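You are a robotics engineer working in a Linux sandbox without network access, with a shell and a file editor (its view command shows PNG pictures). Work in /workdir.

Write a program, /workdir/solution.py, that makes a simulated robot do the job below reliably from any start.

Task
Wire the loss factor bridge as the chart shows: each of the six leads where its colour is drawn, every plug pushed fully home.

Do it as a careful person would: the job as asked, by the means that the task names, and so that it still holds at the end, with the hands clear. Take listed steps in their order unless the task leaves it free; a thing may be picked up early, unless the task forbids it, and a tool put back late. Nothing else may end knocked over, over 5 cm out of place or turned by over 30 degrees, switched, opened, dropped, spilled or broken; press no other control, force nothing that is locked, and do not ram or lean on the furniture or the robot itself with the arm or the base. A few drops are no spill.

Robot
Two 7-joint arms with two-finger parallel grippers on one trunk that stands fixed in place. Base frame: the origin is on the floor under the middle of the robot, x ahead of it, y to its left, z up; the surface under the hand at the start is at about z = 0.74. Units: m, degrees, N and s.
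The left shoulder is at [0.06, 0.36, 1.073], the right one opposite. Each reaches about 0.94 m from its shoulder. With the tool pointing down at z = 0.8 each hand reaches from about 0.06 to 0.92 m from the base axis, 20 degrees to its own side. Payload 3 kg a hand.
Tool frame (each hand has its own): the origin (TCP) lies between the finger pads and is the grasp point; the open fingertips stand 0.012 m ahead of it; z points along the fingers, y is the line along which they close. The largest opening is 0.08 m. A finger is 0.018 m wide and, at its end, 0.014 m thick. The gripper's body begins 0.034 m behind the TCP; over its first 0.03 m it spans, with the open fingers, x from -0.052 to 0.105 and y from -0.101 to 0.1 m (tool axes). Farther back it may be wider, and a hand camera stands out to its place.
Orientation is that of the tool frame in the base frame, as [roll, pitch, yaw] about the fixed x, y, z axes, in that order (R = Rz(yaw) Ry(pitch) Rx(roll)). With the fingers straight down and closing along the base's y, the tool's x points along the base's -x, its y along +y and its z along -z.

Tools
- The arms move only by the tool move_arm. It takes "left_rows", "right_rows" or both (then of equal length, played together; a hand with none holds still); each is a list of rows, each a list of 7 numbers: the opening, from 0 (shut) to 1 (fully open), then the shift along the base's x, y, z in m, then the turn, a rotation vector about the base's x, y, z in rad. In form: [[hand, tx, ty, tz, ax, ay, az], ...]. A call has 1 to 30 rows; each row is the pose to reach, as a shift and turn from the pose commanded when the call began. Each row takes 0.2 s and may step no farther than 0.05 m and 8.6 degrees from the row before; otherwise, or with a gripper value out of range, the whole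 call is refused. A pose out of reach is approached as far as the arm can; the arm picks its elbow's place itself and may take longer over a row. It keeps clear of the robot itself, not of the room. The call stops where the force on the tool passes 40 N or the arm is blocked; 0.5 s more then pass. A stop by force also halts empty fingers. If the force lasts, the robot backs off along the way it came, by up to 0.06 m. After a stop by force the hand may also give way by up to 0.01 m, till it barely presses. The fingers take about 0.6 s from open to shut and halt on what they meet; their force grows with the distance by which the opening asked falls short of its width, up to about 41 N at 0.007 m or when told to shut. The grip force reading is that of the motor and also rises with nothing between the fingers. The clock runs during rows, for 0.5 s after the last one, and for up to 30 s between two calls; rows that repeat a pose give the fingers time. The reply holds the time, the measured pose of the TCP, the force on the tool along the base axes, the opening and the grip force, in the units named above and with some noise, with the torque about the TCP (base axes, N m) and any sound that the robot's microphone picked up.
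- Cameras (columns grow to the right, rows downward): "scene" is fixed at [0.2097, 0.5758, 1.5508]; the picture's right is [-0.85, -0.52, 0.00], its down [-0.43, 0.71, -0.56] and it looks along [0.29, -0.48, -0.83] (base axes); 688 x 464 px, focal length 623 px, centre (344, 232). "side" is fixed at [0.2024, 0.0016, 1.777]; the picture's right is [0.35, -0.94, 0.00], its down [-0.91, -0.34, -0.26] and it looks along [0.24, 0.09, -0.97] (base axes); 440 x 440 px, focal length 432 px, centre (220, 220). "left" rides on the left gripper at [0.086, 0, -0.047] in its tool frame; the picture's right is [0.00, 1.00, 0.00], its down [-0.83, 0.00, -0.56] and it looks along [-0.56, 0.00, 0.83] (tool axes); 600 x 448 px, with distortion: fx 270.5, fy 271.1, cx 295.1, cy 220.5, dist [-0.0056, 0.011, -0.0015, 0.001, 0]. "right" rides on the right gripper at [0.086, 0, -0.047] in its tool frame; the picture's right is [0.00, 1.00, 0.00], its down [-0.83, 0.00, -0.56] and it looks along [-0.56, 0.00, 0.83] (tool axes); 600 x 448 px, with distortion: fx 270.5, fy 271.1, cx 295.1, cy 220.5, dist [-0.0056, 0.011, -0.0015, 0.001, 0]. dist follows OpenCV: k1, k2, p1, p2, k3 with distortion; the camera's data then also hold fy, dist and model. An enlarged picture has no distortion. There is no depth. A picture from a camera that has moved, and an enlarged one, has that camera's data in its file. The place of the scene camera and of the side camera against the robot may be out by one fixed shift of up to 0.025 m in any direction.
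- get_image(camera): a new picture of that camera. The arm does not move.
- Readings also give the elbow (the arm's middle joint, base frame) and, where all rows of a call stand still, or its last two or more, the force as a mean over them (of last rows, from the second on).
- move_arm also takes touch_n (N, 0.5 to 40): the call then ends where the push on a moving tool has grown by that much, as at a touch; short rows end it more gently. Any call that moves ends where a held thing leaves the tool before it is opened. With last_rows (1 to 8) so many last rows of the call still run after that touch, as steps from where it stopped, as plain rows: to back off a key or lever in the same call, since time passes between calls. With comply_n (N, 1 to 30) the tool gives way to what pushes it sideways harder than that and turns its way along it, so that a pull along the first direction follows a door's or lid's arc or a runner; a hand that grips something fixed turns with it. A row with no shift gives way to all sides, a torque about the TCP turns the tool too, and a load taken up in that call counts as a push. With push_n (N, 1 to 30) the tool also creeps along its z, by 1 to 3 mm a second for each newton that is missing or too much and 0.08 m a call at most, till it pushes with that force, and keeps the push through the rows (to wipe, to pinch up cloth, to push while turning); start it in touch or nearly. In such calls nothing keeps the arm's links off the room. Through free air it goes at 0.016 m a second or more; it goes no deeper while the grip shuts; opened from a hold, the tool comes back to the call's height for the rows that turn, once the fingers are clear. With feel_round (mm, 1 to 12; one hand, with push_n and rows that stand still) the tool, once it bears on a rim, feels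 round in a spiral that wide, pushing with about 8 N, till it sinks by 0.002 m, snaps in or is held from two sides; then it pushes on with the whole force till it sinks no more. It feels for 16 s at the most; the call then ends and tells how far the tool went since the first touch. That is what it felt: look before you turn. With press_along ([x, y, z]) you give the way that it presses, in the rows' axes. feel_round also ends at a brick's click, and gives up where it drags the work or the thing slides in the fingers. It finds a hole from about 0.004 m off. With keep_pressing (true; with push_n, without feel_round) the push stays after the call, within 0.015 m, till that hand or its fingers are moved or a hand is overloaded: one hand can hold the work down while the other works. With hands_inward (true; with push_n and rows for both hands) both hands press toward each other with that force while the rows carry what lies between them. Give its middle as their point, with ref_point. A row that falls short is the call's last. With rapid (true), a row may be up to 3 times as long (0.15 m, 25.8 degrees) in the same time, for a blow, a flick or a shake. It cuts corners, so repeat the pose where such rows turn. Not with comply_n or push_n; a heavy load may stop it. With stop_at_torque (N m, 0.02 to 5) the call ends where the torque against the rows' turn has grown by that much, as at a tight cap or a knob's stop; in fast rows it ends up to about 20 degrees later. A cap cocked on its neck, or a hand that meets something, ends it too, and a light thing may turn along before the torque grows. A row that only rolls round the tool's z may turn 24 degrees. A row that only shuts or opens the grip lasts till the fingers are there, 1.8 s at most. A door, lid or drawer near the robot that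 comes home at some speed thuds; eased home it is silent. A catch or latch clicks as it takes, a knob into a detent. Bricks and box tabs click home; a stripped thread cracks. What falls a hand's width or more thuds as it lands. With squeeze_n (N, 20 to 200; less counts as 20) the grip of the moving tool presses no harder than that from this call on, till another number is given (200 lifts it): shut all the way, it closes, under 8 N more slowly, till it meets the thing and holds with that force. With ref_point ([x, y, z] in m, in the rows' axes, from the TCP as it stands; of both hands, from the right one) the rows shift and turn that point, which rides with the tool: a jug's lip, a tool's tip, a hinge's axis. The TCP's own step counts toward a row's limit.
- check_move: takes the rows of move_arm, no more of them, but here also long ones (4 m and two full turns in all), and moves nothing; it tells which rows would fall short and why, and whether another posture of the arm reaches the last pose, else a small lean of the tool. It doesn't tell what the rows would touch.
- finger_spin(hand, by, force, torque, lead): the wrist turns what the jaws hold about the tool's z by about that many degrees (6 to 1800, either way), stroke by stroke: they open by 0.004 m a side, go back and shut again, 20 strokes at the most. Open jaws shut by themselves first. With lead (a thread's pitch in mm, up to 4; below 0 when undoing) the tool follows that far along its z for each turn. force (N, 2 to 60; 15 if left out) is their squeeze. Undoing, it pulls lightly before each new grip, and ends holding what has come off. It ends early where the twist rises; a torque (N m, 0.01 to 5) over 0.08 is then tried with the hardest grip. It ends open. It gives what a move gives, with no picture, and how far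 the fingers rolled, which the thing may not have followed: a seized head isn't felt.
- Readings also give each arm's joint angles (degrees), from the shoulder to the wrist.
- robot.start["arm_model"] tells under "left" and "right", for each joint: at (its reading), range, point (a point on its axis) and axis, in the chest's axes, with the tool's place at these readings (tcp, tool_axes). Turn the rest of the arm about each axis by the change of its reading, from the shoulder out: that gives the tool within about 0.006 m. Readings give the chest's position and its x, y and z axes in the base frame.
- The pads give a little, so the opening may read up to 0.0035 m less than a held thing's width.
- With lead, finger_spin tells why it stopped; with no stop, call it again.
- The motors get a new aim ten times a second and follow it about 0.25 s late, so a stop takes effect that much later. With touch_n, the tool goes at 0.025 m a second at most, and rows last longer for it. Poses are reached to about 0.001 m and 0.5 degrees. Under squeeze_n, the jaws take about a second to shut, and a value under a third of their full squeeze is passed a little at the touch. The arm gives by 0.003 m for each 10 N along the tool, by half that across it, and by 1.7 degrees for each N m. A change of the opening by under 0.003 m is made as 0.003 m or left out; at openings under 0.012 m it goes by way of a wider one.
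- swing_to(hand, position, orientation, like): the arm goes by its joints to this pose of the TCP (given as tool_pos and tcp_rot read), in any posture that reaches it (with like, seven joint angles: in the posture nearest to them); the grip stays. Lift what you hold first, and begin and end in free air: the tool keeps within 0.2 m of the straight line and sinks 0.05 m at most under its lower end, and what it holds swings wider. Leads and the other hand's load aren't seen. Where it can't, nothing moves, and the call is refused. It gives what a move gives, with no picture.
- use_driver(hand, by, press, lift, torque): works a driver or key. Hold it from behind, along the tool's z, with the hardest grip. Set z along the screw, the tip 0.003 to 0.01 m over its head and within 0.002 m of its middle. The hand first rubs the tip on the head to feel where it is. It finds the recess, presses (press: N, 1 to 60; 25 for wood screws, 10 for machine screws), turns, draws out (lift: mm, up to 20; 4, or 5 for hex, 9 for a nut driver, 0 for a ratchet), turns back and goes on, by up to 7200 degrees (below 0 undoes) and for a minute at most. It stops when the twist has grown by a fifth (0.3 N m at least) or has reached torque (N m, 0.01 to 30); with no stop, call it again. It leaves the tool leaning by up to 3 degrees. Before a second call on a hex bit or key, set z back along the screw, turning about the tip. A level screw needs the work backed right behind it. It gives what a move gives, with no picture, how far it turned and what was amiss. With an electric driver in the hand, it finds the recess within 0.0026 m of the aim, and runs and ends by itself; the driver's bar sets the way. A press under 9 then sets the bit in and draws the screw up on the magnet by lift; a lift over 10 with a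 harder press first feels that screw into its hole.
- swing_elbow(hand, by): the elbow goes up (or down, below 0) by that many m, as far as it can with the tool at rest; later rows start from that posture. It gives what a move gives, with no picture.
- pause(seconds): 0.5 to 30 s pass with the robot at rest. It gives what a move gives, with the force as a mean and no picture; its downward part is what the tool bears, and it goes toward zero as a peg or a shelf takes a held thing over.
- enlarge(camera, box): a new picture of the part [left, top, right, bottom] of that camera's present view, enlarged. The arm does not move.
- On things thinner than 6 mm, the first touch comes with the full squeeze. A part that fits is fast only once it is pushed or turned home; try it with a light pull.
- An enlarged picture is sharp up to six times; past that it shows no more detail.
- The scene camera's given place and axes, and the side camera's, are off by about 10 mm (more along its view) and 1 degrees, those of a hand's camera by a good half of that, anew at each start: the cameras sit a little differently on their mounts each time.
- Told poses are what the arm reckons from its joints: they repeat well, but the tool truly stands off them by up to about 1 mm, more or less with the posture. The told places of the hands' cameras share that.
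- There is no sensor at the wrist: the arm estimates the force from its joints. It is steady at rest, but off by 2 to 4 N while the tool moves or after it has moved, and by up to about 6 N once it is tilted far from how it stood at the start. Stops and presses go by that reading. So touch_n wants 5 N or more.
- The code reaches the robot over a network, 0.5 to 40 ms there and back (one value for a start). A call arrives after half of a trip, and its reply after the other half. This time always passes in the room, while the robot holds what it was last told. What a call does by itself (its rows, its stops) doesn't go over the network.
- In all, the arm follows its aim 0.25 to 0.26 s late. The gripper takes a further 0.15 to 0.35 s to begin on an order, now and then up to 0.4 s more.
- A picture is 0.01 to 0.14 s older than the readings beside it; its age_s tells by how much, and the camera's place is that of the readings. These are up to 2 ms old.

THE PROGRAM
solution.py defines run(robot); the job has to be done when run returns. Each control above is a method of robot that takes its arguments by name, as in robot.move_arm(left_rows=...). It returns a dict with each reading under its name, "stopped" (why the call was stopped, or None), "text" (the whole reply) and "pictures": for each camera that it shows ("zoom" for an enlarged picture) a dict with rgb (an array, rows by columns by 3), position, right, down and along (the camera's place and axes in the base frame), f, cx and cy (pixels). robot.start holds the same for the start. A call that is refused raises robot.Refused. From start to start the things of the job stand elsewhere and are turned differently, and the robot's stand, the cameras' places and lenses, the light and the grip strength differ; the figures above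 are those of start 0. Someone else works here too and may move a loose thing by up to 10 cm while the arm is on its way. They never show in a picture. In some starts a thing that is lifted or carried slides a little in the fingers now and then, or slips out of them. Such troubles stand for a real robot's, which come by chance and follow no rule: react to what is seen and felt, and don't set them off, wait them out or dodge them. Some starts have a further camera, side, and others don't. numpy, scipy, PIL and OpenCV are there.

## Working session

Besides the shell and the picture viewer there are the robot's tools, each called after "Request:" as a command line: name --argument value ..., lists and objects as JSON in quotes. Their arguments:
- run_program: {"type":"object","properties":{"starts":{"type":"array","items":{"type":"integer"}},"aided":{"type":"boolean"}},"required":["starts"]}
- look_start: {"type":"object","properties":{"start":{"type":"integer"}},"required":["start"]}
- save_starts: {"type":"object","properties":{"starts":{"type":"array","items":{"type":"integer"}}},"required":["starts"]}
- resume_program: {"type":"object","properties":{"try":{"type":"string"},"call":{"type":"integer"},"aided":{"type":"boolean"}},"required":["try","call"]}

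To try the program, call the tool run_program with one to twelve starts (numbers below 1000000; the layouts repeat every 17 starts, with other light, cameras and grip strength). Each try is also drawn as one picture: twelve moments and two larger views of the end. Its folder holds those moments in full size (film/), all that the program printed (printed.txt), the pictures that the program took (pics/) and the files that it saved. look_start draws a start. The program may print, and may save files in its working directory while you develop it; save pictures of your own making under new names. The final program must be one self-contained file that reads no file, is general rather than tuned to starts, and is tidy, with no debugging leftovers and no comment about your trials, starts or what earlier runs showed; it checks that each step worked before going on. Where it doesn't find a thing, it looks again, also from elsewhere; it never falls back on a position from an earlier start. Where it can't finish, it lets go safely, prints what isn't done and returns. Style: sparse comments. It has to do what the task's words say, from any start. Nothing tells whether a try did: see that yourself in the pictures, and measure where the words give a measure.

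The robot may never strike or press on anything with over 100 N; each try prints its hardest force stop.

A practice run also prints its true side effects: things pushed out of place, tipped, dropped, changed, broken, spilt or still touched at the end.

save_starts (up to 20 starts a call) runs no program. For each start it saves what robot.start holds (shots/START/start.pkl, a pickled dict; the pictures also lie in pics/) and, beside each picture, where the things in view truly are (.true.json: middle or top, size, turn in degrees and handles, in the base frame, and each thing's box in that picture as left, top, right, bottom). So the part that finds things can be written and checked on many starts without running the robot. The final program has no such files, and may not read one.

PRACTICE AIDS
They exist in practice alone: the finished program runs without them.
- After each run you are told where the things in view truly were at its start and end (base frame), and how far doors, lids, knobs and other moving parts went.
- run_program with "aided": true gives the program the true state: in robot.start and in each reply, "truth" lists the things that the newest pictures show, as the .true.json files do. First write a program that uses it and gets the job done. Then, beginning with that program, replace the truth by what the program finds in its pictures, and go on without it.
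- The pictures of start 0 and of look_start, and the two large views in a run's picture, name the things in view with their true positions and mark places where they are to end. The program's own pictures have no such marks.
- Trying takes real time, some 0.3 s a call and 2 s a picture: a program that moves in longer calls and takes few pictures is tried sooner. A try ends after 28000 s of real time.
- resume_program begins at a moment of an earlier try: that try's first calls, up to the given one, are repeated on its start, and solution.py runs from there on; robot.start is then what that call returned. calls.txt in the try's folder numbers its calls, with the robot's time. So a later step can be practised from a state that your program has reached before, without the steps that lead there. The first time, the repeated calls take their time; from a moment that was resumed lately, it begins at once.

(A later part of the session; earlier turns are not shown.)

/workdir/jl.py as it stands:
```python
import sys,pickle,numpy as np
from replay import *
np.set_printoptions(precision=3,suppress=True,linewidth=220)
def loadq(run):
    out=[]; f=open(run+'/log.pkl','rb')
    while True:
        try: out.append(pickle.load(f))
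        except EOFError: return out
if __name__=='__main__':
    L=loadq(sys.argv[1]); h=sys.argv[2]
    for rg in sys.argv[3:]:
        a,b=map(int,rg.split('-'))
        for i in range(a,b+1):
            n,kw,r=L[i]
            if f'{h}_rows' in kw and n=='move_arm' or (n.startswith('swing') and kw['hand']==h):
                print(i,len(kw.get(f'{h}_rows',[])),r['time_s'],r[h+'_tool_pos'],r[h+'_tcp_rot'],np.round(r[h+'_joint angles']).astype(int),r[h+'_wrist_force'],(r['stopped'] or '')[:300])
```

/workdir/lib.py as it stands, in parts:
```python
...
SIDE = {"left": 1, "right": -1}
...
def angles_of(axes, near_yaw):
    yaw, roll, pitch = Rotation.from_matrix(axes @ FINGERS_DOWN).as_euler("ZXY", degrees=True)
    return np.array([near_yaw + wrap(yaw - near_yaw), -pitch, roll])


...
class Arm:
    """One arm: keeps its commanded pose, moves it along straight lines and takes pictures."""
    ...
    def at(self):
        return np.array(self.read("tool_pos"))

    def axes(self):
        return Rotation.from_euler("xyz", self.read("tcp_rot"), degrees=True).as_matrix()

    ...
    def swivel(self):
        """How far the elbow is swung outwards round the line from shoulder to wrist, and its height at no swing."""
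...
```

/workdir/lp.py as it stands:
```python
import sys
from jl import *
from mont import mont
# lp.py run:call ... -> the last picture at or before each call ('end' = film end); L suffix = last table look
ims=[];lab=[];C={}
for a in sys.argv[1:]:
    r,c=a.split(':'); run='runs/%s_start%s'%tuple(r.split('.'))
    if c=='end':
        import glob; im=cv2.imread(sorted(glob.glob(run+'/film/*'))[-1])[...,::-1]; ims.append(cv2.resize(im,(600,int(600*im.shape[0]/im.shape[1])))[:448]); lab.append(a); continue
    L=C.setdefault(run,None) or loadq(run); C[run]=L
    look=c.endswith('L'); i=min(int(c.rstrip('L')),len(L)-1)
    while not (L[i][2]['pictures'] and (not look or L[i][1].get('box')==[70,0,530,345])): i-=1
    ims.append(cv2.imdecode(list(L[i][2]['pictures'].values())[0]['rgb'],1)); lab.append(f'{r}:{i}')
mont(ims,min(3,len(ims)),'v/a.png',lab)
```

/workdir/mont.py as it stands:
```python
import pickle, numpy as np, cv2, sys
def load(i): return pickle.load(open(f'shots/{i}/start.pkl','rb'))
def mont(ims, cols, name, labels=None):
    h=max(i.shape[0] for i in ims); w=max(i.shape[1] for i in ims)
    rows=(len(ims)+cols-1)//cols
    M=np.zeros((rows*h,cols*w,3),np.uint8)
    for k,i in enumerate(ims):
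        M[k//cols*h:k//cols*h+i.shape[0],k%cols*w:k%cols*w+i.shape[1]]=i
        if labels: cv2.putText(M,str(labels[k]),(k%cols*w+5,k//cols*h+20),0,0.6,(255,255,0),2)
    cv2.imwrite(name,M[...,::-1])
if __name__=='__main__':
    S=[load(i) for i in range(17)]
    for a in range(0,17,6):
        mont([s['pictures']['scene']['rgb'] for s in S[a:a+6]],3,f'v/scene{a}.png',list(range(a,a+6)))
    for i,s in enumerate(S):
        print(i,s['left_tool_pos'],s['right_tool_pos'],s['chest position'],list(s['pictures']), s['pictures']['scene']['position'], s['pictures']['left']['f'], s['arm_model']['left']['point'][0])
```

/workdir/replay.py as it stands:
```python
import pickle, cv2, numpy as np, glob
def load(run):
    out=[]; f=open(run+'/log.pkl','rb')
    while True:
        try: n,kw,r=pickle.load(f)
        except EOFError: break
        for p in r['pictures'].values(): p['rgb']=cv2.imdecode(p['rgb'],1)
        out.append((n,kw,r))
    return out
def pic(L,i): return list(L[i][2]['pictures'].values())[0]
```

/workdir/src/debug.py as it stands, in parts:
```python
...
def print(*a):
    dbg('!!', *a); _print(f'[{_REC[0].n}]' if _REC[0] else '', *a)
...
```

```bash
cd /workdir
python sm.py 013
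```

```text
013_start10 64:S9l(-17,25,20°>-14,42) sx4 123:T11l(-13,21,-20°>-20,18) <0/22/0 c3> <gap2.5> [132! the left arm did not get through: out of reach] 134:<lost posture left> 143:P5l 183:P0l sx3 239:P3l 280:P2l 333:P8r s 401:P6r(-120°) 441:P4r 497:P10r 545:S1r(-6,-30,30°>-12,-4) 575:T7r(-3,-36,-40°>-18,-18) <gap2.3> 608:P1l 657:P7r(-75°) [685! the blue plug has slid too far in the fingers] 699:P7r 761:S11l(-15,24,35°>-26,-10) 806:S9l(-18,27,45°>-13,-6) 843:P11r(-75°) 887:P9r [897! the right arm did not get through: stopped in row 4 (right hand): the force on the tool] 912:P9r(-65°) [922! the right arm did not get through: stopped in row 3 (right hand): the force on the tool] 936:P9r(-65°) [937! gone yellow] 956:P9l(110°) [973! the yellow plug does not sit well in the fingers] 1002:P9r(-150°) [1013! the right arm did not get through: stopped in row 4 (right hand): the force on the tool] 1027:P9r(-80°) <gap13.1> [1036! the yellow plug slipped out of the right hand] sx2 1054:P9r(-80°) [1063! the yellow plug slipped out of the right hand] sx2 1078:P9r(-90°) <gap13.1> [1088! the yellow plug slipped out of the right hand] sx2 1105:P9r(-85°) [1116! the yellow plug slipped out of the right hand] sx2 1131:P9r(-90°) [1140! the yellow plug slipped out of the right hand] sx2 1157:P9r(-85°) <gap13.5> [1167! the yellow plug slipped out of the right hand] sx2 1182:P9r(-90°) [1191! the yellow plug slipped out of the right hand] N=11 real 2831 sim 1461.3
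013_start12 sx6 94:P0l 137:P3l 175:P2l 221:P5r 281:P6r(-75°) 321:S4r(-8,-15,-5°>-14,-4) 342:P4r 380:P10r 418:P8r 466:S1r(-8,-36,40°>-12,-4) 501:P7r 556:P1l [601! cannot shift 11] 606:T9l(4,41,30°>-10,39) <0/10/0 c4> <gap3.0> 621:<lost posture left> 643:T11l(-1,33,20°>-16,21) <gap2.2> 659:<lost posture left> 676:S11l(-17,25,25°>-26,4) 693:<lost posture left> 713:S9l(-15,34,35°>-13,9) 731:<lost posture left> 756:P11r 815:P9r(75°) N=12 real 1860 sim 1145.3
013_start15 68:S9l(-20,27,0°>-10,42) [77! the left arm did not get through: out of reach] 83:<lost posture left> 92:S11l(-20,20,-10°>-14,14) 108:<lost posture left> 116:P0l 156:P3l 192:P2l 243:P5r 304:P6r(-65°) 346:P4r 383:P10r 422:T8r(-6,-7,5°>-13,-8) <gap3.0> [435! the right arm did not get through: stopped in row 2 (right hand): the force on the tool] 444:P8r 489:S1r(-9,-31,-15°>-26,2) 522:P7r 576:P1l(65°) 628:S11r(-14,13,-20°>-13,-9) [638! the right arm did not get through: stopped in row 2 (right hand): the force on the tool] 677:S9l(-10,31,30°>-12,9) 710:P11r <gap18.2> [715! the yellow lead was not gripped well] 724:P11r [732! the right arm did not get through: stopped in row 2 (right hand): the force on the tool] 749:P11r(-140°) 794:P9r <gap16.3> [801! the right arm did not get through: stopped in row 2 (right hand): the force on the tool] 837:P9r(80°) N=12 real 2322 sim 1149.2
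013_start4 63:S9l(-8,37,-5°>-14,42) 85:S11l(-9,31,-5°>-14,34) 112:S7r(-17,-26,-5°>-14,-39) 137:S1r(-16,-19,25°>-14,-32) 166:P0l 216:S6l(-17,5,-70°>-22,4) 242:P2l 287:P3l 327:P5l 372:P6l 428:P4l 480:P8r 535:P10r(-75°) 591:S1r(-14,-32,-5°>-13,-4) 620:P7r 670:P1l 720:S11l(-14,34,5°>-25,4) 754:S9l(-18,36,45°>-26,10) [761! the yellow plug slipped out of the left hand] s 781:S11l(-25,4,-45°>-13,-6) 816:S9l(-19,30,70°>-24,6) 852:P11r 909:P9r(75°) N=12 real 2069 sim 1241.9
013_start5 s 70:S9l(-13,33,-10°>-14,42) 92:S11l(-14,27,-10°>-14,34) 115:P0l 152:P2l 189:P3l 225:P5l 266:P6l 322:P4l 374:P8r 430:P10r 488:T1r(3,-36,-30°>-16,-21) <0/22/0 c4> <gap2.5> 525:S1l(-16,-21,-35°>-14,10) 560:P7r 608:P1l 654:S11l(-14,35,0°>-26,3) 694:S9l(-20,34,45°>-14,9) 730:P11r 781:P9l(70°) N=12 real 1668 sim 1071.9
013_start6 sx2 71:<cannot come over > 71:<lost posture left> 78:<cannot come over > 78:<lost posture left> 84:S9l(-16,34,-15°>-10,42) 107:S11l(-17,28,-15°>-12,34) 129:P0l 167:P2l 207:P3l sx6 280:S6r(-4,2,155°>-16,2) [281! gone black] 286:P6r [292! the right arm did not get through: stopped in row 1 (right hand): the force on the tool] 305:P6r 345:P4r 386:P5r <0/35/28 c3> 427:P10r(-70°) 468:S8r(-6,-3,-25°>-13,-6) 491:T8r(-13,-6,-20°>-22,-2) <gap2.7> 514:P8r 559:S1r(-7,-30,-10°>-20,3) 590:P7r 642:P1l <0/35/28 c15> 663:T1r(-20,4,48°>-26,2) <gap3.0> 677:<lost posture righ> 703:P1l(85°) 762:S11l(-11,34,0°>-24,4) 801:S9r(-15,36,45°>-22,12) 824:P11r 887:P9r(85°) N=12 real 1936 sim 1192.8
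013_start7 63:S9l(-6,36,0°>-14,42) 86:S11l(-6,29,0°>-14,34) 111:P0l 148:P3l 184:P2l 222:P5l 261:P6l 319:P4l 373:P8r 433:P10r 479:T1r(2,-37,-15°>-18,-22) <0/22/0 c3> <gap2.4> 507:S1r(-17,-23,-10°>-12,-4) 535:P7r 588:P1l 636:S11l(-14,35,10°>-26,3) 676:S9l(-20,34,45°>-13,9) 711:P11r 761:P9l(65°) N=12 real 1787 sim 1087.7
013_start9 63:P0l 102:P6l sx3 154:P3l sx6 231:T2l(-2,3,-45°>-13,6) <gap3.1> 255:P5l 292:P2l 337:P4r 376:P8r 429:P10r 476:T1r(0,-33,-15°>-16,-21) <gap3.1> 498:S1r(-17,-16,40°>-10,-2) 529:P7r 536:T7r(-6,-34,-46°>-19,-16) <gap2.9> 571:P1l 621:P7r(-70°) 676:S11l(-7,33,-30°>-24,4) 713:S9l(-9,34,35°>-24,10) 730:<lost posture left> 751:P11r 809:P9r(85°) N=12 real 1853 sim 1141.1
```

```bash
cd /workdir && grep -n "stopped" runs/013_start15/dbg.txt | grep -v "!!" | cut -c1-150 | grep -v "force on the tool changed" | head -20; python jl.py runs/013_start15 left 69-80 | cut -c1-200 | tail -7;  python jl.py runs/013_start15 right 430-436 635-640 729-734 798-803| cut -c1-175; python lp.py 013.15:423 013.15:428 013.15:444L 013.15:629 013.15:633 013.15:677L 013.15:711 013.15:749L 013.15:end
```

```text
150:[437]     move_arm stopped: stopped in row 4 (right hand): the force on the tool passed its limit at 48 N (the readings are from after the stop); 
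152:[439]     move_arm stopped: stopped in row 3 (right hand): the force on the tool passed its limit at 54 N (the readings are from after the stop); 
221:[639]     move_arm stopped: stopped in row 5 (right hand): the force on the tool passed its limit at 58 N (the readings are from after the stop); 
244:[735]     move_arm stopped: stopped in row 3 (right hand): the held thing left the tool; the commanded pose is now the measured one
270:[802]     move_arm stopped: stopped in row 4 (right hand): the force on the tool passed its limit at 58 N (the readings are from after the stop); 
74 1 91.4 [0.418, 0.2381, 0.7873] [179.3, -22.3, -1.5] [-143  -19  162  143 -163    2    2] [-0.4, -1.8, -1.3] 
75 2 94.1 [0.4185, 0.2374, 0.8244] [-179.6, -22.2, -1.9] [-128  -14  145  144 -153   -3   -9] [-0.8, -0.4, -2.0] 
76 3 97.8 [0.4568, 0.3058, 0.826] [-179.7, -21.8, -0.7] [-159  -15  165  139 -165   -5   -8] [-0.5, -1.3, -1.3] 
77 4 99.5 [0.4687, 0.3249, 0.8282] [-178.6, -21.2, -0.7] [-163  -16  163  138 -154   -6  -24] [-1.6, -1.1, -1.4] 
78 6 101.3 [0.5215, 0.281, 0.8245] [-180.0, -21.2, 0.2] [-152  -24  155  129 -137  -11  -35] [-1.0, -0.6, -1.3] 
79 4 102.2 [0.5215, 0.2814, 0.7985] [-180.0, -21.2, 0.2] [-162  -26  164  128 -137   -7  -36] [-1.5, -0.6, -2.3] 
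80 9 103.1 [0.5231, 0.2823, 0.7949] [-179.5, -21.2, 0.1] [-161  -27  164  128 -136   -7  -37] [-1.0, -0.9, -2.5] 
430 2 514.8 [0.4767, -0.1124, 0.774] [179.9, -22.0, 5.8] [ -42   56   63  138 -112   48  -80] [1.5, -0.5, 0.4] 
431 1 516.0 [0.4586, -0.1145, 0.7738] [179.9, -22.0, 5.8] [ -42   55   64  141 -113   48  -77] [1.7, -0.9, 1.6] 
432 1 517.4 [0.4435, -0.1154, 0.7586] [179.9, -22.0, 5.8] [ -41   56   62  142 -117   50  -75] [2.2, -1.1, 1.5] 
433 3 518.7 [0.4439, -0.1146, 0.7585] [179.9, -22.0, 5.8] [ -41   56   62  142 -117   50  -75] [3.0, -1.1, 1.2] 
434 1 520.2 [0.4434, -0.1151, 0.7828] [179.9, -22.0, 5.8] [ -44   53   66  144 -113   49  -76] [0.8, 1.3, -1.3] 
435 2 522.3 [0.4371, -0.1166, 0.8078] [179.8, -22.5, 5.4] [ -47   50   71  147 -109   49  -77] [8.2, 0.6, 0.1] stopped in row 2 (right hand): the force on the tool changed by 
436 2 524.9 [0.4406, -0.1167, 0.8074] [179.7, -22.7, 5.3] [ -47   50   70  146 -109   49  -77] [3.9, -0.5, 0.6] 
635 2 774.4 [0.4571, 0.0996, 0.8255] [-179.7, -35.0, -21.4] [  1  56  63 113 -95  76 -48] [2.0, -0.5, -0.1] 
636 4 779.4 [0.4573, -0.0125, 0.825] [-180.0, -34.8, -10.4] [ -20   47   66  134 -105   63  -52] [2.3, 2.8, 0.1] 
637 0 780.4 [0.4573, -0.0124, 0.825] [-180.0, -34.8, -10.4] [ -24   56   72  134 -109   71  -54] [1.9, 1.7, 0.6] 
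638 4 783.0 [0.4604, -0.0527, 0.8246] [-179.6, -35.4, -6.7] [ -33   54   72  140 -114   66  -57] [5.5, 7.1, -1.5] stopped in row 2 (right hand): the force on the tool changed 
639 9 785.3 [0.4496, -0.0359, 0.8235] [178.8, -37.6, -4.0] [ -29   54   72  140 -115   69  -56] [11.2, -1.7, -1.4] stopped in row 5 (right hand): the force on the tool passed 
640 4 786.6 [0.4503, -0.0356, 0.7766] [178.8, -37.4, -4.0] [ -24   58   65  137 -121   69  -53] [7.2, -1.2, 2.5] 
730 1 908.1 [0.4627, -0.0245, 0.7895] [-179.7, -35.0, -23.0] [ -20   59   67  131 -107   77  -44] [1.6, 1.1, 0.7] 
731 2 910.0 [0.4582, -0.0254, 0.8249] [179.6, -35.0, -22.6] [ -23   56   72  132 -103   78  -46] [3.6, 1.2, -2.2] 
732 4 912.5 [0.4614, -0.0641, 0.8247] [-179.7, -35.4, -20.5] [ -30   53   73  138 -107   74  -47] [10.5, 5.2, -2.7] stopped in row 2 (right hand): the force on the tool change
733 9 915.0 [0.3516, -0.0038, 0.8257] [179.4, -35.1, 0.5] [ -23   53   76  146 -110   72  -50] [1.4, 0.0, 1.3] 
734 4 916.3 [0.3505, -0.0033, 0.7776] [179.3, -35.3, 0.5] [ -17   56   67  144 -117   72  -46] [-1.1, 0.6, 8.5] 
798 3 1004.2 [0.5059, 0.0773, 0.7631] [-179.7, -34.8, 35.5] [ -16   68   58  116 -127   40  -93] [-0.3, 0.3, 1.8] 
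800 1 1005.9 [0.5058, 0.0762, 0.7917] [179.8, -34.9, 35.8] [ -18   65   61  118 -123   41  -95] [0.7, 1.2, -0.1] 
801 2 1007.9 [0.487, 0.0797, 0.8072] [179.9, -36.0, 35.3] [ -19   62   62  121 -124   42  -91] [6.2, 5.8, -0.2] stopped in row 2 (right hand): the force on the tool changed by
802 8 1009.2 [0.4712, 0.0725, 0.8165] [-179.4, -37.3, 26.3] [ -19   60   65  126 -124   49  -80] [-0.4, -0.2, 2.0] stopped in row 4 (right hand): the force on the tool passed 
803 4 1010.5 [0.4723, 0.0729, 0.775] [-179.8, -36.7, 26.6] [ -15   63   60  123 -128   49  -78] [-0.2, -1.7, 2.0] 
```

View /workdir/v/a.png

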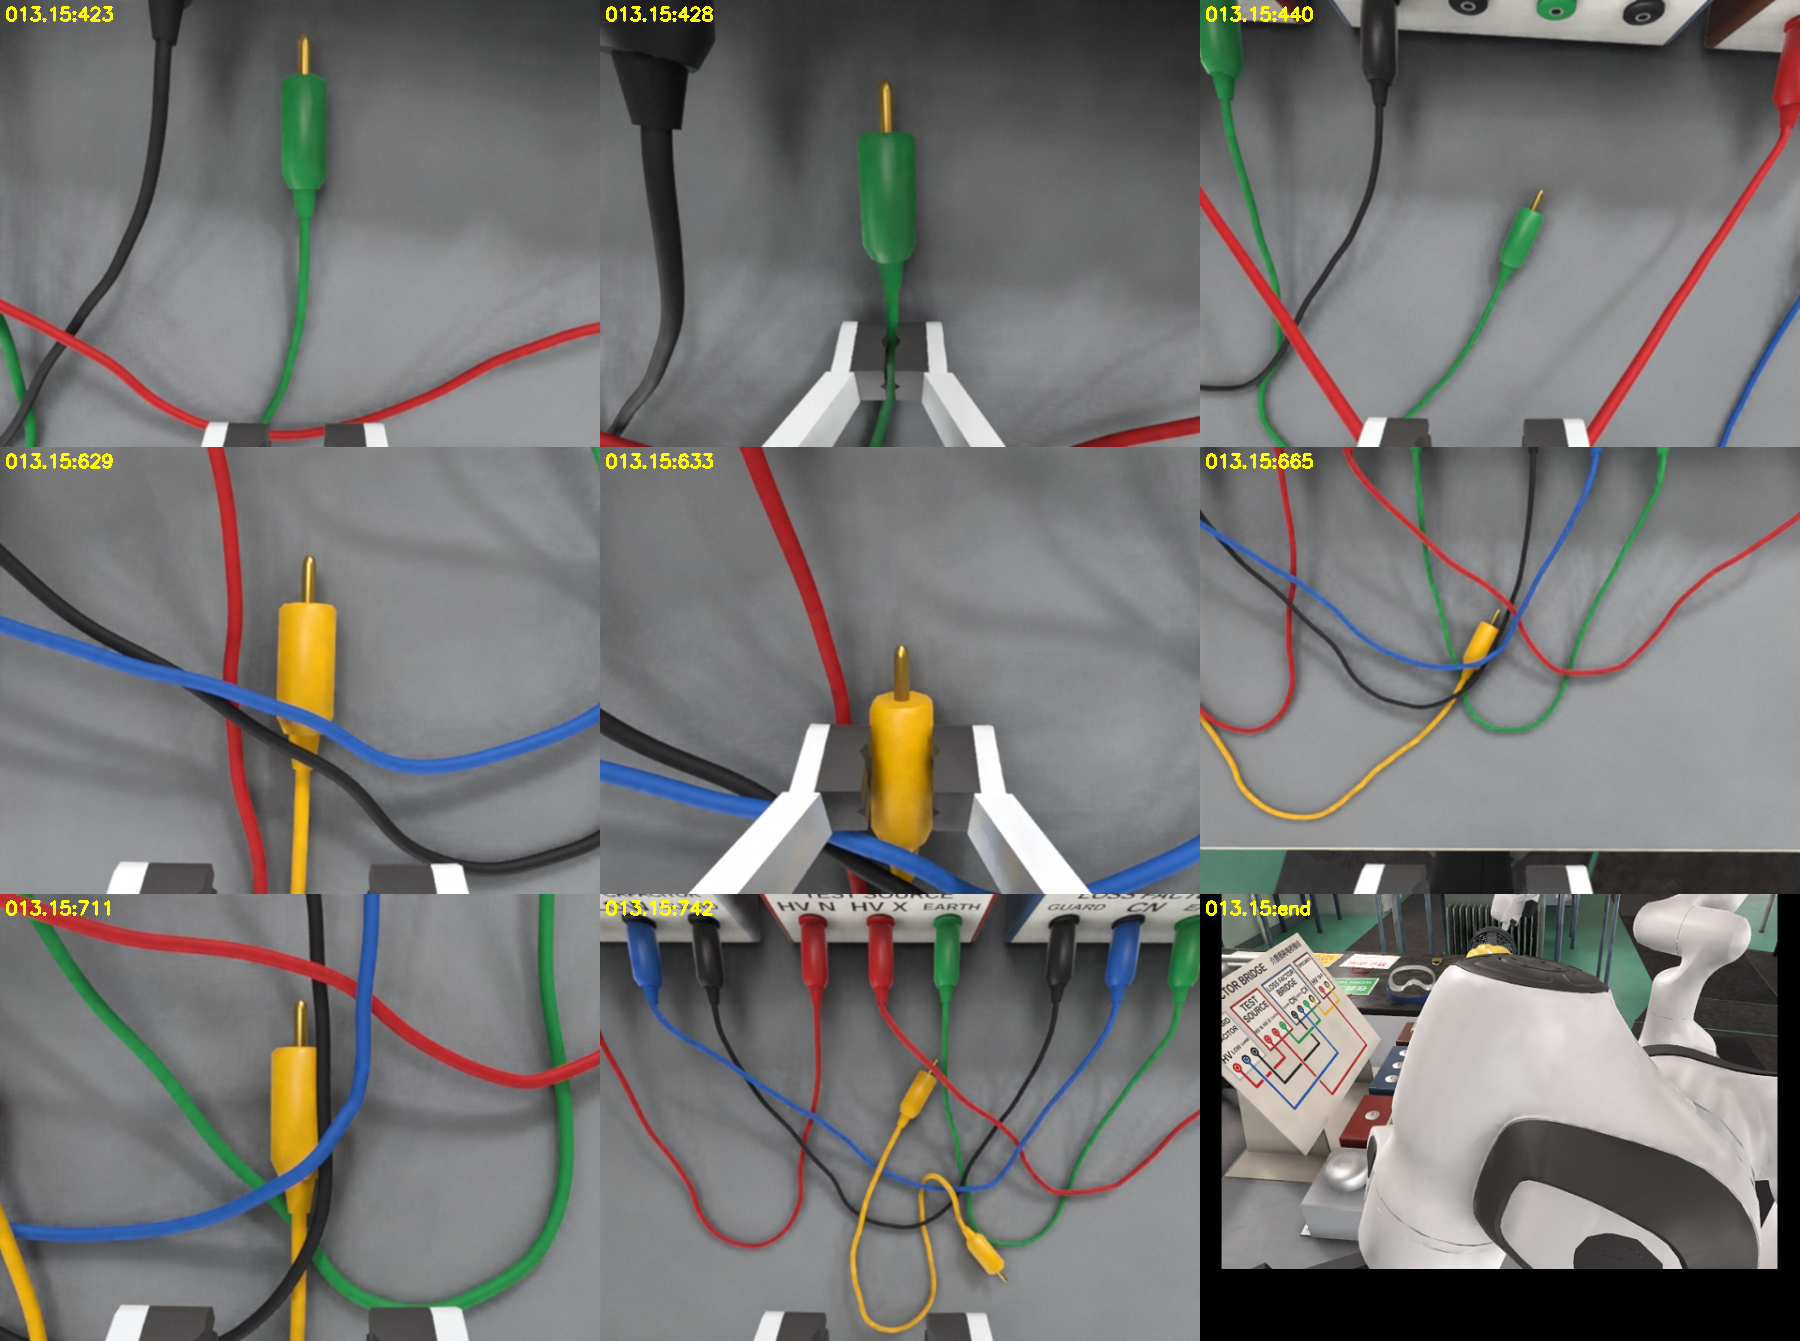

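```bash
cd /workdir && cat > sw2.py <<'EOF'
import sys,numpy as np,lib as S
from jl import loadq
L=loadq('runs/%s_start%s'%tuple(sys.argv[1].split('.'))); h=sys.argv[2]
class R: start=L[0][2]
a=S.Arm.__new__(S.Arm); a.robot=R; a.name=h; a.side=S.SIDE[h]
for rg in sys.argv[3:]:
    lo,hi=map(int,rg.split('-'))
    for i in range(lo,hi+1):
        n,kw,r=L[i]
        if (f'{h}_rows' in kw and n=='move_arm') or (n.startswith('swing') and kw['hand']==h):
            a.reply=r; print(i,n[:7] if n!='move_arm' else '',round(kw.get('by',0),2) or '',np.round(a.at(),2),np.round(S.angles_of(a.axes(),0)[:2]).astype(int),np.round(r[h+'_joint angles']).astype(int),'sw %d'%a.swivel()[0])
EOF
python sw2.py 013.15 left 56-74; echo; python sw2.py 013.12 left 600-621 | awk 'NR%2==1'; grep -n "swing_elbow\|REFUSED" runs/013_start15/dbg.txt | head -3;  grep -h "swing_elbow" runs/013_start15/calls.txt | head -3
```

```text
60   [0.45 0.48 0.99] [19 20] [-134   54  113  157  -72   52 -129] sw 51
61   [0.43 0.4  0.95] [12 20] [-135   44  118  165  -72   39 -125] sw 39
62 swing_e -0.06 [0.43 0.4  0.95] [12 20] [-135   44  118  165  -72   39 -125] sw 39
63   [0.4  0.32 0.92] [ 6 20] [-140   27  132  171  -70   20 -116] sw 19
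64 swing_e -0.12 [0.4  0.32 0.92] [ 6 20] [-140   27  132  171  -70   20 -116] sw 19
65   [0.38 0.24 0.88] [ 0 20] [-128   14  135  168  -82   12  -94] sw 9
66 swing_e -0.13 [0.38 0.24 0.88] [ 0 20] [-128   14  135  168  -82   12  -94] sw 9
67   [0.38 0.24 0.82] [ 0 22] [-130   -9  146  153 -140    2  -24] sw -5
70   [0.42 0.24 0.78] [-1 22] [-146  -20  164  142 -158    3   -4] sw -5
71   [0.42 0.24 0.76] [-2 22] [-144  -24  164  141 -163    5    4] sw -6
72   [0.42 0.24 0.76] [-2 22] [-144  -24  164  141 -163    5    4] sw -6
74   [0.42 0.24 0.79] [-2 22] [-143  -19  162  143 -163    2    2] sw -6

600   [0.36 0.06 0.97] [ 0 22] [-58  50 110 152 -78  66 -78] sw 48
603   [0.42 0.22 0.91] [14 14] [-83  58  99 157 -83  64 -88] sw 57
605   [0.46 0.3  0.81] [21 10] [-83  60  77 151 -97  58 -89] sw 59
609   [0.48 0.31 0.75] [23 10] [ -75   65   66  144 -105   56  -85] sw 60
612   [0.47 0.31 0.76] [23 10] [ -76   65   67  146 -105   57  -84] sw 60
614   [0.36 0.3  0.77] [23 10] [ -87   58   70  164 -111   56  -76] sw 58
616   [0.35 0.29 0.76] [23 10] [ -85   59   66  164 -115   57  -73] sw 59
618 swing_e -0.12 [0.35 0.29 0.78] [23 10] [ -70   27   64  164 -104   27  -64] sw 25
620   [0.33 0.29 0.82] [23 10] [  75   17  -69  157 -128  -13  -19] sw -15
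19 26.9 s swing_elbow
26 33.7 s swing_elbow
30 37.8 s swing_elbow
```

```bash
cd /workdir && sed -n 1,45p kin.py; python -c "
import pickle;m=pickle.load(open('shots/0/start.pkl','rb'))['arm_model']['left'];print(m['range'])"
```

```text
import numpy as np, pickle
from scipy.spatial.transform import Rotation as Rot
from base import ori
class Kin:
    def __init__(s,m):
        s.at=np.radians(m['at']); s.lo,s.hi=np.radians(m['range']).T
        s.pt=np.array(m['point'])+[0,0,1.073]; s.ax=np.array(m['axis']); s.ax/=np.linalg.norm(s.ax,axis=1)[:,None]
        s.tcp=np.array(m['tcp'])+[0,0,1.073]; s.R=np.array(m['tool_axes']).T
    def fk(s,q):
        R=np.eye(3);t=np.zeros(3);P=[];A=[]
        Rs=Rot.from_rotvec(s.ax*(q-s.at)[:,None]).as_matrix()
        for i in range(7):
            P.append(R@s.pt[i]+t);A.append(R@s.ax[i])
            t=t+R@(s.pt[i]-Rs[i]@s.pt[i]);R=R@Rs[i]
        return R@s.tcp+t,R@s.R,np.array(P),np.array(A)
    def ik(s,p,R,q,n=80):
        q=q.copy()
        for _ in range(n):
            x,Q,P,A=s.fk(q); e=np.r_[p-x,0.3*Rot.from_matrix(R@Q.T).as_rotvec()]
            if np.linalg.norm(e)<3e-4: return q
            J=np.r_[np.cross(A,x-P).T,0.3*A.T]
            d=J.T@np.linalg.solve(J@J.T+1e-4*np.eye(6),e); d*=min(1,0.3/np.abs(d).max())
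            q=np.clip(q+d,s.lo+0.05,s.hi-0.05)
        return None
if __name__=='__main__':
    s=pickle.load(open('shots/0/start.pkl','rb')); k=Kin(s['arm_model']['right'])
    q0=np.radians([22.9,44.0,17.0,103.7,-88.0,29.6,-68.5]); print(k.fk(q0)[:2])
    for yaw in (-10,0,10):
      for x in (0.58,0.65,0.72,0.76):
        o=[]
        for y in np.arange(0,0.45,0.05):
            q=k.ik(np.array([x,y,0.789]),ori(yaw,35),q0); o.append('  - ' if q is None else f'{np.degrees(q[3]):4.0f}')
        print(yaw,x,' '.join(o))
    for p in ([0.5,0.0,0.757],[0.5,-0.4,0.757],[0.55,0.2,0.757]):
        for sg in (1,-1):
            q=k.ik(np.array(p),ori(0,35),q0)
            for yaw in range(0,361,10):
                if q is None: break
                q=k.ik(np.array(p),ori(sg*yaw,35),q)
                if yaw%60==0 and q is not None: print(p,sg*yaw,np.degrees(q).round())
[[-164.0, 164.0], [-99.0, 99.0], [-164.0, 164.0], [6.0, 174.0], [-164.0, 164.0], [-33.0, 179.0], [-209.0, 119.0]]
```

```bash
cd /workdir && wc -l src/*.py && cat src/10_base.py
```

```text
  269 src/10_base.py
  154 src/20_sockets.py
  150 src/30_plugs.py
  166 src/40_table.py
   92 src/45_cables.py
  172 src/50_grips.py
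  167 src/60_hand.py
  326 src/70_job.py
   34 src/debug.py
   12 src/probe.py
   16 src/survey_main.py
 1558 total
"""Wires the loss factor bridge: six leads, twelve plugs, as the chart shows."""
import contextlib
import functools
import itertools

import cv2
import numpy as np
from scipy import ndimage
from scipy.optimize import least_squares
from scipy.spatial.transform import Rotation

TABLE_Z = 0.74
SOCKET_Z = TABLE_Z + 0.040
CARRY_Z = TABLE_Z + 0.085
TRAVEL_Z = TABLE_Z + 0.140
UP = np.array([0.0, 0.0, 1.0])
SIDE = {"left": 1, "right": -1}
FULL_GAP = 0.08
ELBOW_OUT = 55

# The sockets from left to right: capacitor 0-2, source 3-5, bridge 6-9, specimen 10-11.
SOCKET_COLOURS = ("red", "black", "black", "red", "red", "green", "black", "black", "green", "black", "red", "black")
WIRING = {(0, 3): "red", (2, 6): "black", (5, 8): "green", (4, 10): "red", (1, 7): "blue", (9, 11): "yellow"}
LEAD_OF = {socket: lead for lead in WIRING for socket in lead}
MATE = {socket: sum(lead) - socket for socket, lead in LEAD_OF.items()}
SOCKET_SPOTS = 0.286 - np.array([0, 42, 84, 155, 199, 243, 319, 361, 403, 445, 526, 572]) / 1000


class Trouble(Exception):
    """A step did not work."""


def unit(v):
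    return np.asarray(v, float) / np.linalg.norm(v)


def wrap(angle):
    return (angle + 180.0) % 360.0 - 180.0


def heading(yaw):
    return np.array([np.cos(np.radians(yaw)), np.sin(np.radians(yaw)), 0.0])


def yaw_of(v):
    return float(np.degrees(np.arctan2(v[1], v[0])))


FINGERS_DOWN = np.diag([1.0, -1.0, -1.0])


def attitude(angles):
    """Tool axes for (yaw, tilt, roll): the camera side faces yaw and the fingers lean that way by tilt."""
    yaw, tilt, roll = angles
    return Rotation.from_euler("ZXY", [yaw, roll, -tilt], degrees=True).as_matrix() @ FINGERS_DOWN


def angles_of(axes, near_yaw):
    yaw, roll, pitch = Rotation.from_matrix(axes @ FINGERS_DOWN).as_euler("ZXY", degrees=True)
    return np.array([near_yaw + wrap(yaw - near_yaw), -pitch, roll])


class View:
    """A picture with its camera model, corrected by the hand's measured camera mount."""

    def __init__(self, picture, mount):
        self.rgb = picture.get("rgb")
        self.told_axes = np.stack([picture["right"], picture["down"], picture["along"]], 1)
        self.told_position = np.array(picture["position"], float)
        self.focal = np.array([picture["f"], picture.get("fy", picture["f"])])
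        self.centre = np.array([picture["cx"], picture["cy"]]) - 0.5
        self.dist = np.array(picture.get("dist", np.zeros(5)), float)
        self.set_mount(mount)

    def set_mount(self, mount):
        self.axes = self.told_axes @ Rotation.from_rotvec(mount[:3]).as_matrix()
        self.position = self.told_position + self.told_axes @ mount[3:]

    def project(self, points):
        local = (np.asarray(points, float) - self.position) @ self.axes
        n = local[..., :2] / np.maximum(local[..., 2:], 1e-3)
        if self.dist.any():
            k1, k2, p1, p2, k3 = self.dist
            x, y = np.clip(n[..., 0], -2, 2), np.clip(n[..., 1], -2, 2)
            r2 = x * x + y * y
            gain = 1 + r2 * (k1 + r2 * (k2 + r2 * k3))
            n = np.stack([x * gain + 2 * p1 * x * y + p2 * (r2 + 2 * x * x),
                          y * gain + 2 * p2 * x * y + p1 * (r2 + 2 * y * y)], -1)
        return n * self.focal + self.centre

    def depth(self, points):
        return (np.asarray(points) - self.position) @ self.axes[:, 2]

    def rays(self, pixels):
        n = (np.asarray(pixels, float).reshape(-1, 1, 2) - self.centre) / self.focal
        n = cv2.undistortPoints(n, np.eye(3), self.dist).reshape(-1, 2)
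        return np.c_[n, np.ones(len(n))] @ self.axes.T

    def on_level(self, pixels, z):
        d = self.rays(pixels)
        return self.position + d * ((z - self.position[2]) / np.minimum(d[:, 2], -1e-3))[:, None]

    def sees(self, points, margin=2):
        uv = self.project(points)
        rows, cols = self.rgb.shape[:2]
        return ((uv >= margin) & (uv <= np.array([cols, rows]) - 1 - margin)).all(-1)

    def sample(self, grid, image=None):
        uv = self.project(grid).astype(np.float32)
        image = self.rgb if image is None else image
        return cv2.remap(image, uv[..., 0], uv[..., 1], cv2.INTER_LINEAR, borderMode=cv2.BORDER_REPLICATE)


class Arm:
    """One arm: keeps its commanded pose, moves it along straight lines and takes pictures."""

    def __init__(self, robot, name):
        self.robot, self.name, self.side = robot, name, SIDE[name]
        self.reply = robot.start
        self.angles = np.array([180.0 * self.side, 0.0, 0.0])
        self.sync()
        self.gap = min(self.read("finger_gap"), FULL_GAP)
        self.mount, self.row = np.zeros(6), None
        self.lens = robot.start["pictures"][name]
        camera = View(self.lens, self.mount)
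        self.camera_at = (camera.position - self.position) @ self.axes()
        self.camera_axes = self.axes().T @ camera.axes

    def read(self, what):
        return self.reply[f"{self.name}_{what}"]

    def at(self):
        return np.array(self.read("tool_pos"))

    def axes(self):
        return Rotation.from_euler("xyz", self.read("tcp_rot"), degrees=True).as_matrix()

    def force(self):
        return np.array(self.read("wrist_force"))

    def sync(self):
        self.position, self.angles = self.at(), angles_of(self.axes(), self.angles[0])

    def step_to(self, position, angles, gap):
        turn = Rotation.from_matrix(attitude(angles) @ attitude(self.angles).T).as_rotvec()
        return [float(v) for v in (gap / FULL_GAP, *(position - self.position), *turn)]

    def poses_along(self, waypoints, step, turn):
        poses, (p0, a0) = [], (self.position, self.angles)
        for p1, a1 in waypoints:
            p1 = p0 if p1 is None else np.array(p1, float)
            a1 = a0 if a1 is None else np.array(a1, float)
            n = int(np.ceil(max(np.linalg.norm(p1 - p0) / step, np.linalg.norm(a1 - a0) / turn, 1e-6)))
            poses += [(p0 + (p1 - p0) * k / n, a0 + (a1 - a0) * k / n) for k in range(1, n + 1)]
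            p0, a0 = p1, a1
        return poses

    def can_reach(self, position, angles):
        rows = [self.step_to(position, angles, self.gap)]
        text = self.robot.check_move(**{f"{self.name}_rows": rows})["text"]
        if "fall short" in text: dbg("   check", self.name, text[:260])  # DBG
        return "fall short" not in text

    def follow(self, waypoints, gap=None, step=0.04, turn=7.0, rest=1, pressing=False, **options):
        """Moves through (position, angles) waypoints; True if the last one was reached."""
        self.gap = self.gap if gap is None else gap
        poses = self.poses_along(waypoints, step, turn)
        poses += [poses[-1]] * rest
        reached = True
        while poses and reached:
            count = 30 if all(abs(a[0] - self.angles[0]) < 150 for _, a in poses[:30]) else 20
            batch, poses = poses[:count], poses[count:]
            rows = [self.step_to(p, a, self.gap) for p, a in batch]
            self.reply = self.robot.move_arm(**{f"{self.name}_rows": rows}, **options)
            self.position, self.angles = batch[-1]
            off_turn = Rotation.from_matrix(self.axes() @ attitude(self.angles).T).magnitude()
            reached = not self.reply["stopped"] and np.linalg.norm(self.at() - self.position) < 0.015 and off_turn < 0.07
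        if not (pressing and reached):
            self.sync()
        return reached

    def go(self, position=None, angles=None, **options):
        return self.follow([(position, angles)], **options)

    def camera(self, position=None, angles=None):
        """The camera model, without a picture, at the present or a given pose."""
        position = self.at() if position is None else position
        axes = self.axes() if angles is None else attitude(angles)
        right, down, along = (axes @ self.camera_axes).T
        return View(dict(self.lens, position=position + axes @ self.camera_at, right=right, down=down, along=along),
                    self.mount)

    def aimed(self, target, distance, angles, lift=0.0):
        """The TCP position at which the camera looks at target, which shows lift degrees above the middle."""
        axes = attitude(angles)
        sight = axes @ self.camera_axes @ [0.0, -np.sin(np.radians(lift)), np.cos(np.radians(lift))]
        return np.asarray(target) - distance * sight - axes @ self.camera_at

    def picture(self, box=None):
        if box is None:
            return View(self.robot.get_image(camera=self.name)["pictures"][self.name], self.mount)
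        return View(self.robot.enlarge(camera=self.name, box=box)["pictures"]["zoom"], self.mount)

    def close_up(self, points, margin):
        """An enlarged picture that holds the points with a margin in metres round them."""
        camera = self.camera()
        points = np.atleast_2d(points)
        uv = camera.project(points)
        pad = margin * camera.focal[0] / max(camera.depth(points).min(), 0.03)
        size = np.array(camera.rgb.shape[1::-1])
        extent = np.clip(uv.max(0) - uv.min(0) + 2 * pad, size / 6, size)
        corner = np.clip((uv.max(0) + uv.min(0) - extent) / 2, 0, size - extent)
        return self.picture([int(v) for v in (*corner, *(corner + extent))])

    def way_to(self, position, angles):
        """Waypoints that go up, across at a safe height and down."""
        position = np.array(position, float)
        way = [(np.r_[self.position[:2], TRAVEL_Z], None)] if self.position[2] < TRAVEL_Z - 0.005 else []
        if position[2] < TRAVEL_Z:
            way.append((np.r_[position[:2], TRAVEL_Z], (angles[0], min(angles[1], 20), angles[2])))
        return way + [(position, angles)]

    def swivel(self):
        """How far the elbow is swung outwards round the line from shoulder to wrist, and its height at no swing."""
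        model = self.robot.start["arm_model"][self.name]
        points, turns = np.array(model["point"]), np.radians(np.subtract(self.read("joint angles"), model["at"]))
        wrist = points[4]
        for k in (3, 2, 1, 0):
            wrist = points[k] + Rotation.from_rotvec(turns[k] * unit(model["axis"][k])).apply(wrist - points[k])
        line = unit(wrist - points[0])
        elbow = np.subtract(self.read("elbow"), self.reply["chest position"]) - points[0]
        up = unit(UP - line[2] * line)
        high, out = elbow @ up, self.side * elbow @ np.cross(up, line)
        return np.degrees(np.arctan2(out, high)), np.hypot(high, out) * up[2]

    def take_posture(self):
        """Swings the arm into the posture with the elbow out, in which the wrist has room on all sides."""
        spot, angles = np.array([0.45, 0.33 * self.side, 1.02]), (35 * self.side, 25, 0)
        self.follow(self.way_to(spot, self.angles))
        try:
            self.reply = self.robot.swing_to(
                hand=self.name, position=spot.tolist(), like=[-107, 59, 119, 159, -79, 72, -83],
                orientation=Rotation.from_matrix(attitude(angles)).as_euler("xyz", degrees=True).tolist())
        except self.robot.Refused as refusal:
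            raise Trouble(f"the {self.name} arm cannot change its posture: {refusal}") from None
        self.angles[0] = angles[0]
        self.sync()

    def keep_elbow_out(self):
        swivel, height = self.swivel()
        if swivel > 3 and abs(swivel - ELBOW_OUT) > 12:
            by = height * (np.cos(np.radians(ELBOW_OUT)) - np.cos(np.radians(swivel)))
            with contextlib.suppress(self.robot.Refused):
                self.reply = self.robot.swing_elbow(hand=self.name, by=float(by))
                self.sync()

    def travel(self, waypoints, rest=0, **options):
        """Follows the waypoints in short stages and keeps the elbow out; True if the last one was reached."""
        stages = self.poses_along(waypoints, 0.12, 30.0)
        for stage in stages:
            self.keep_elbow_out()
            if not self.follow([stage], rest=rest if stage is stages[-1] else 0, **options):
                return False
        return True

    def park(self):
        spot = np.array([0.48, 0.56 * self.side, 1.03])
        if np.linalg.norm(self.position - spot) > 0.02:
            self.travel(self.way_to(spot, (25 * self.side, 20, 0)))
```

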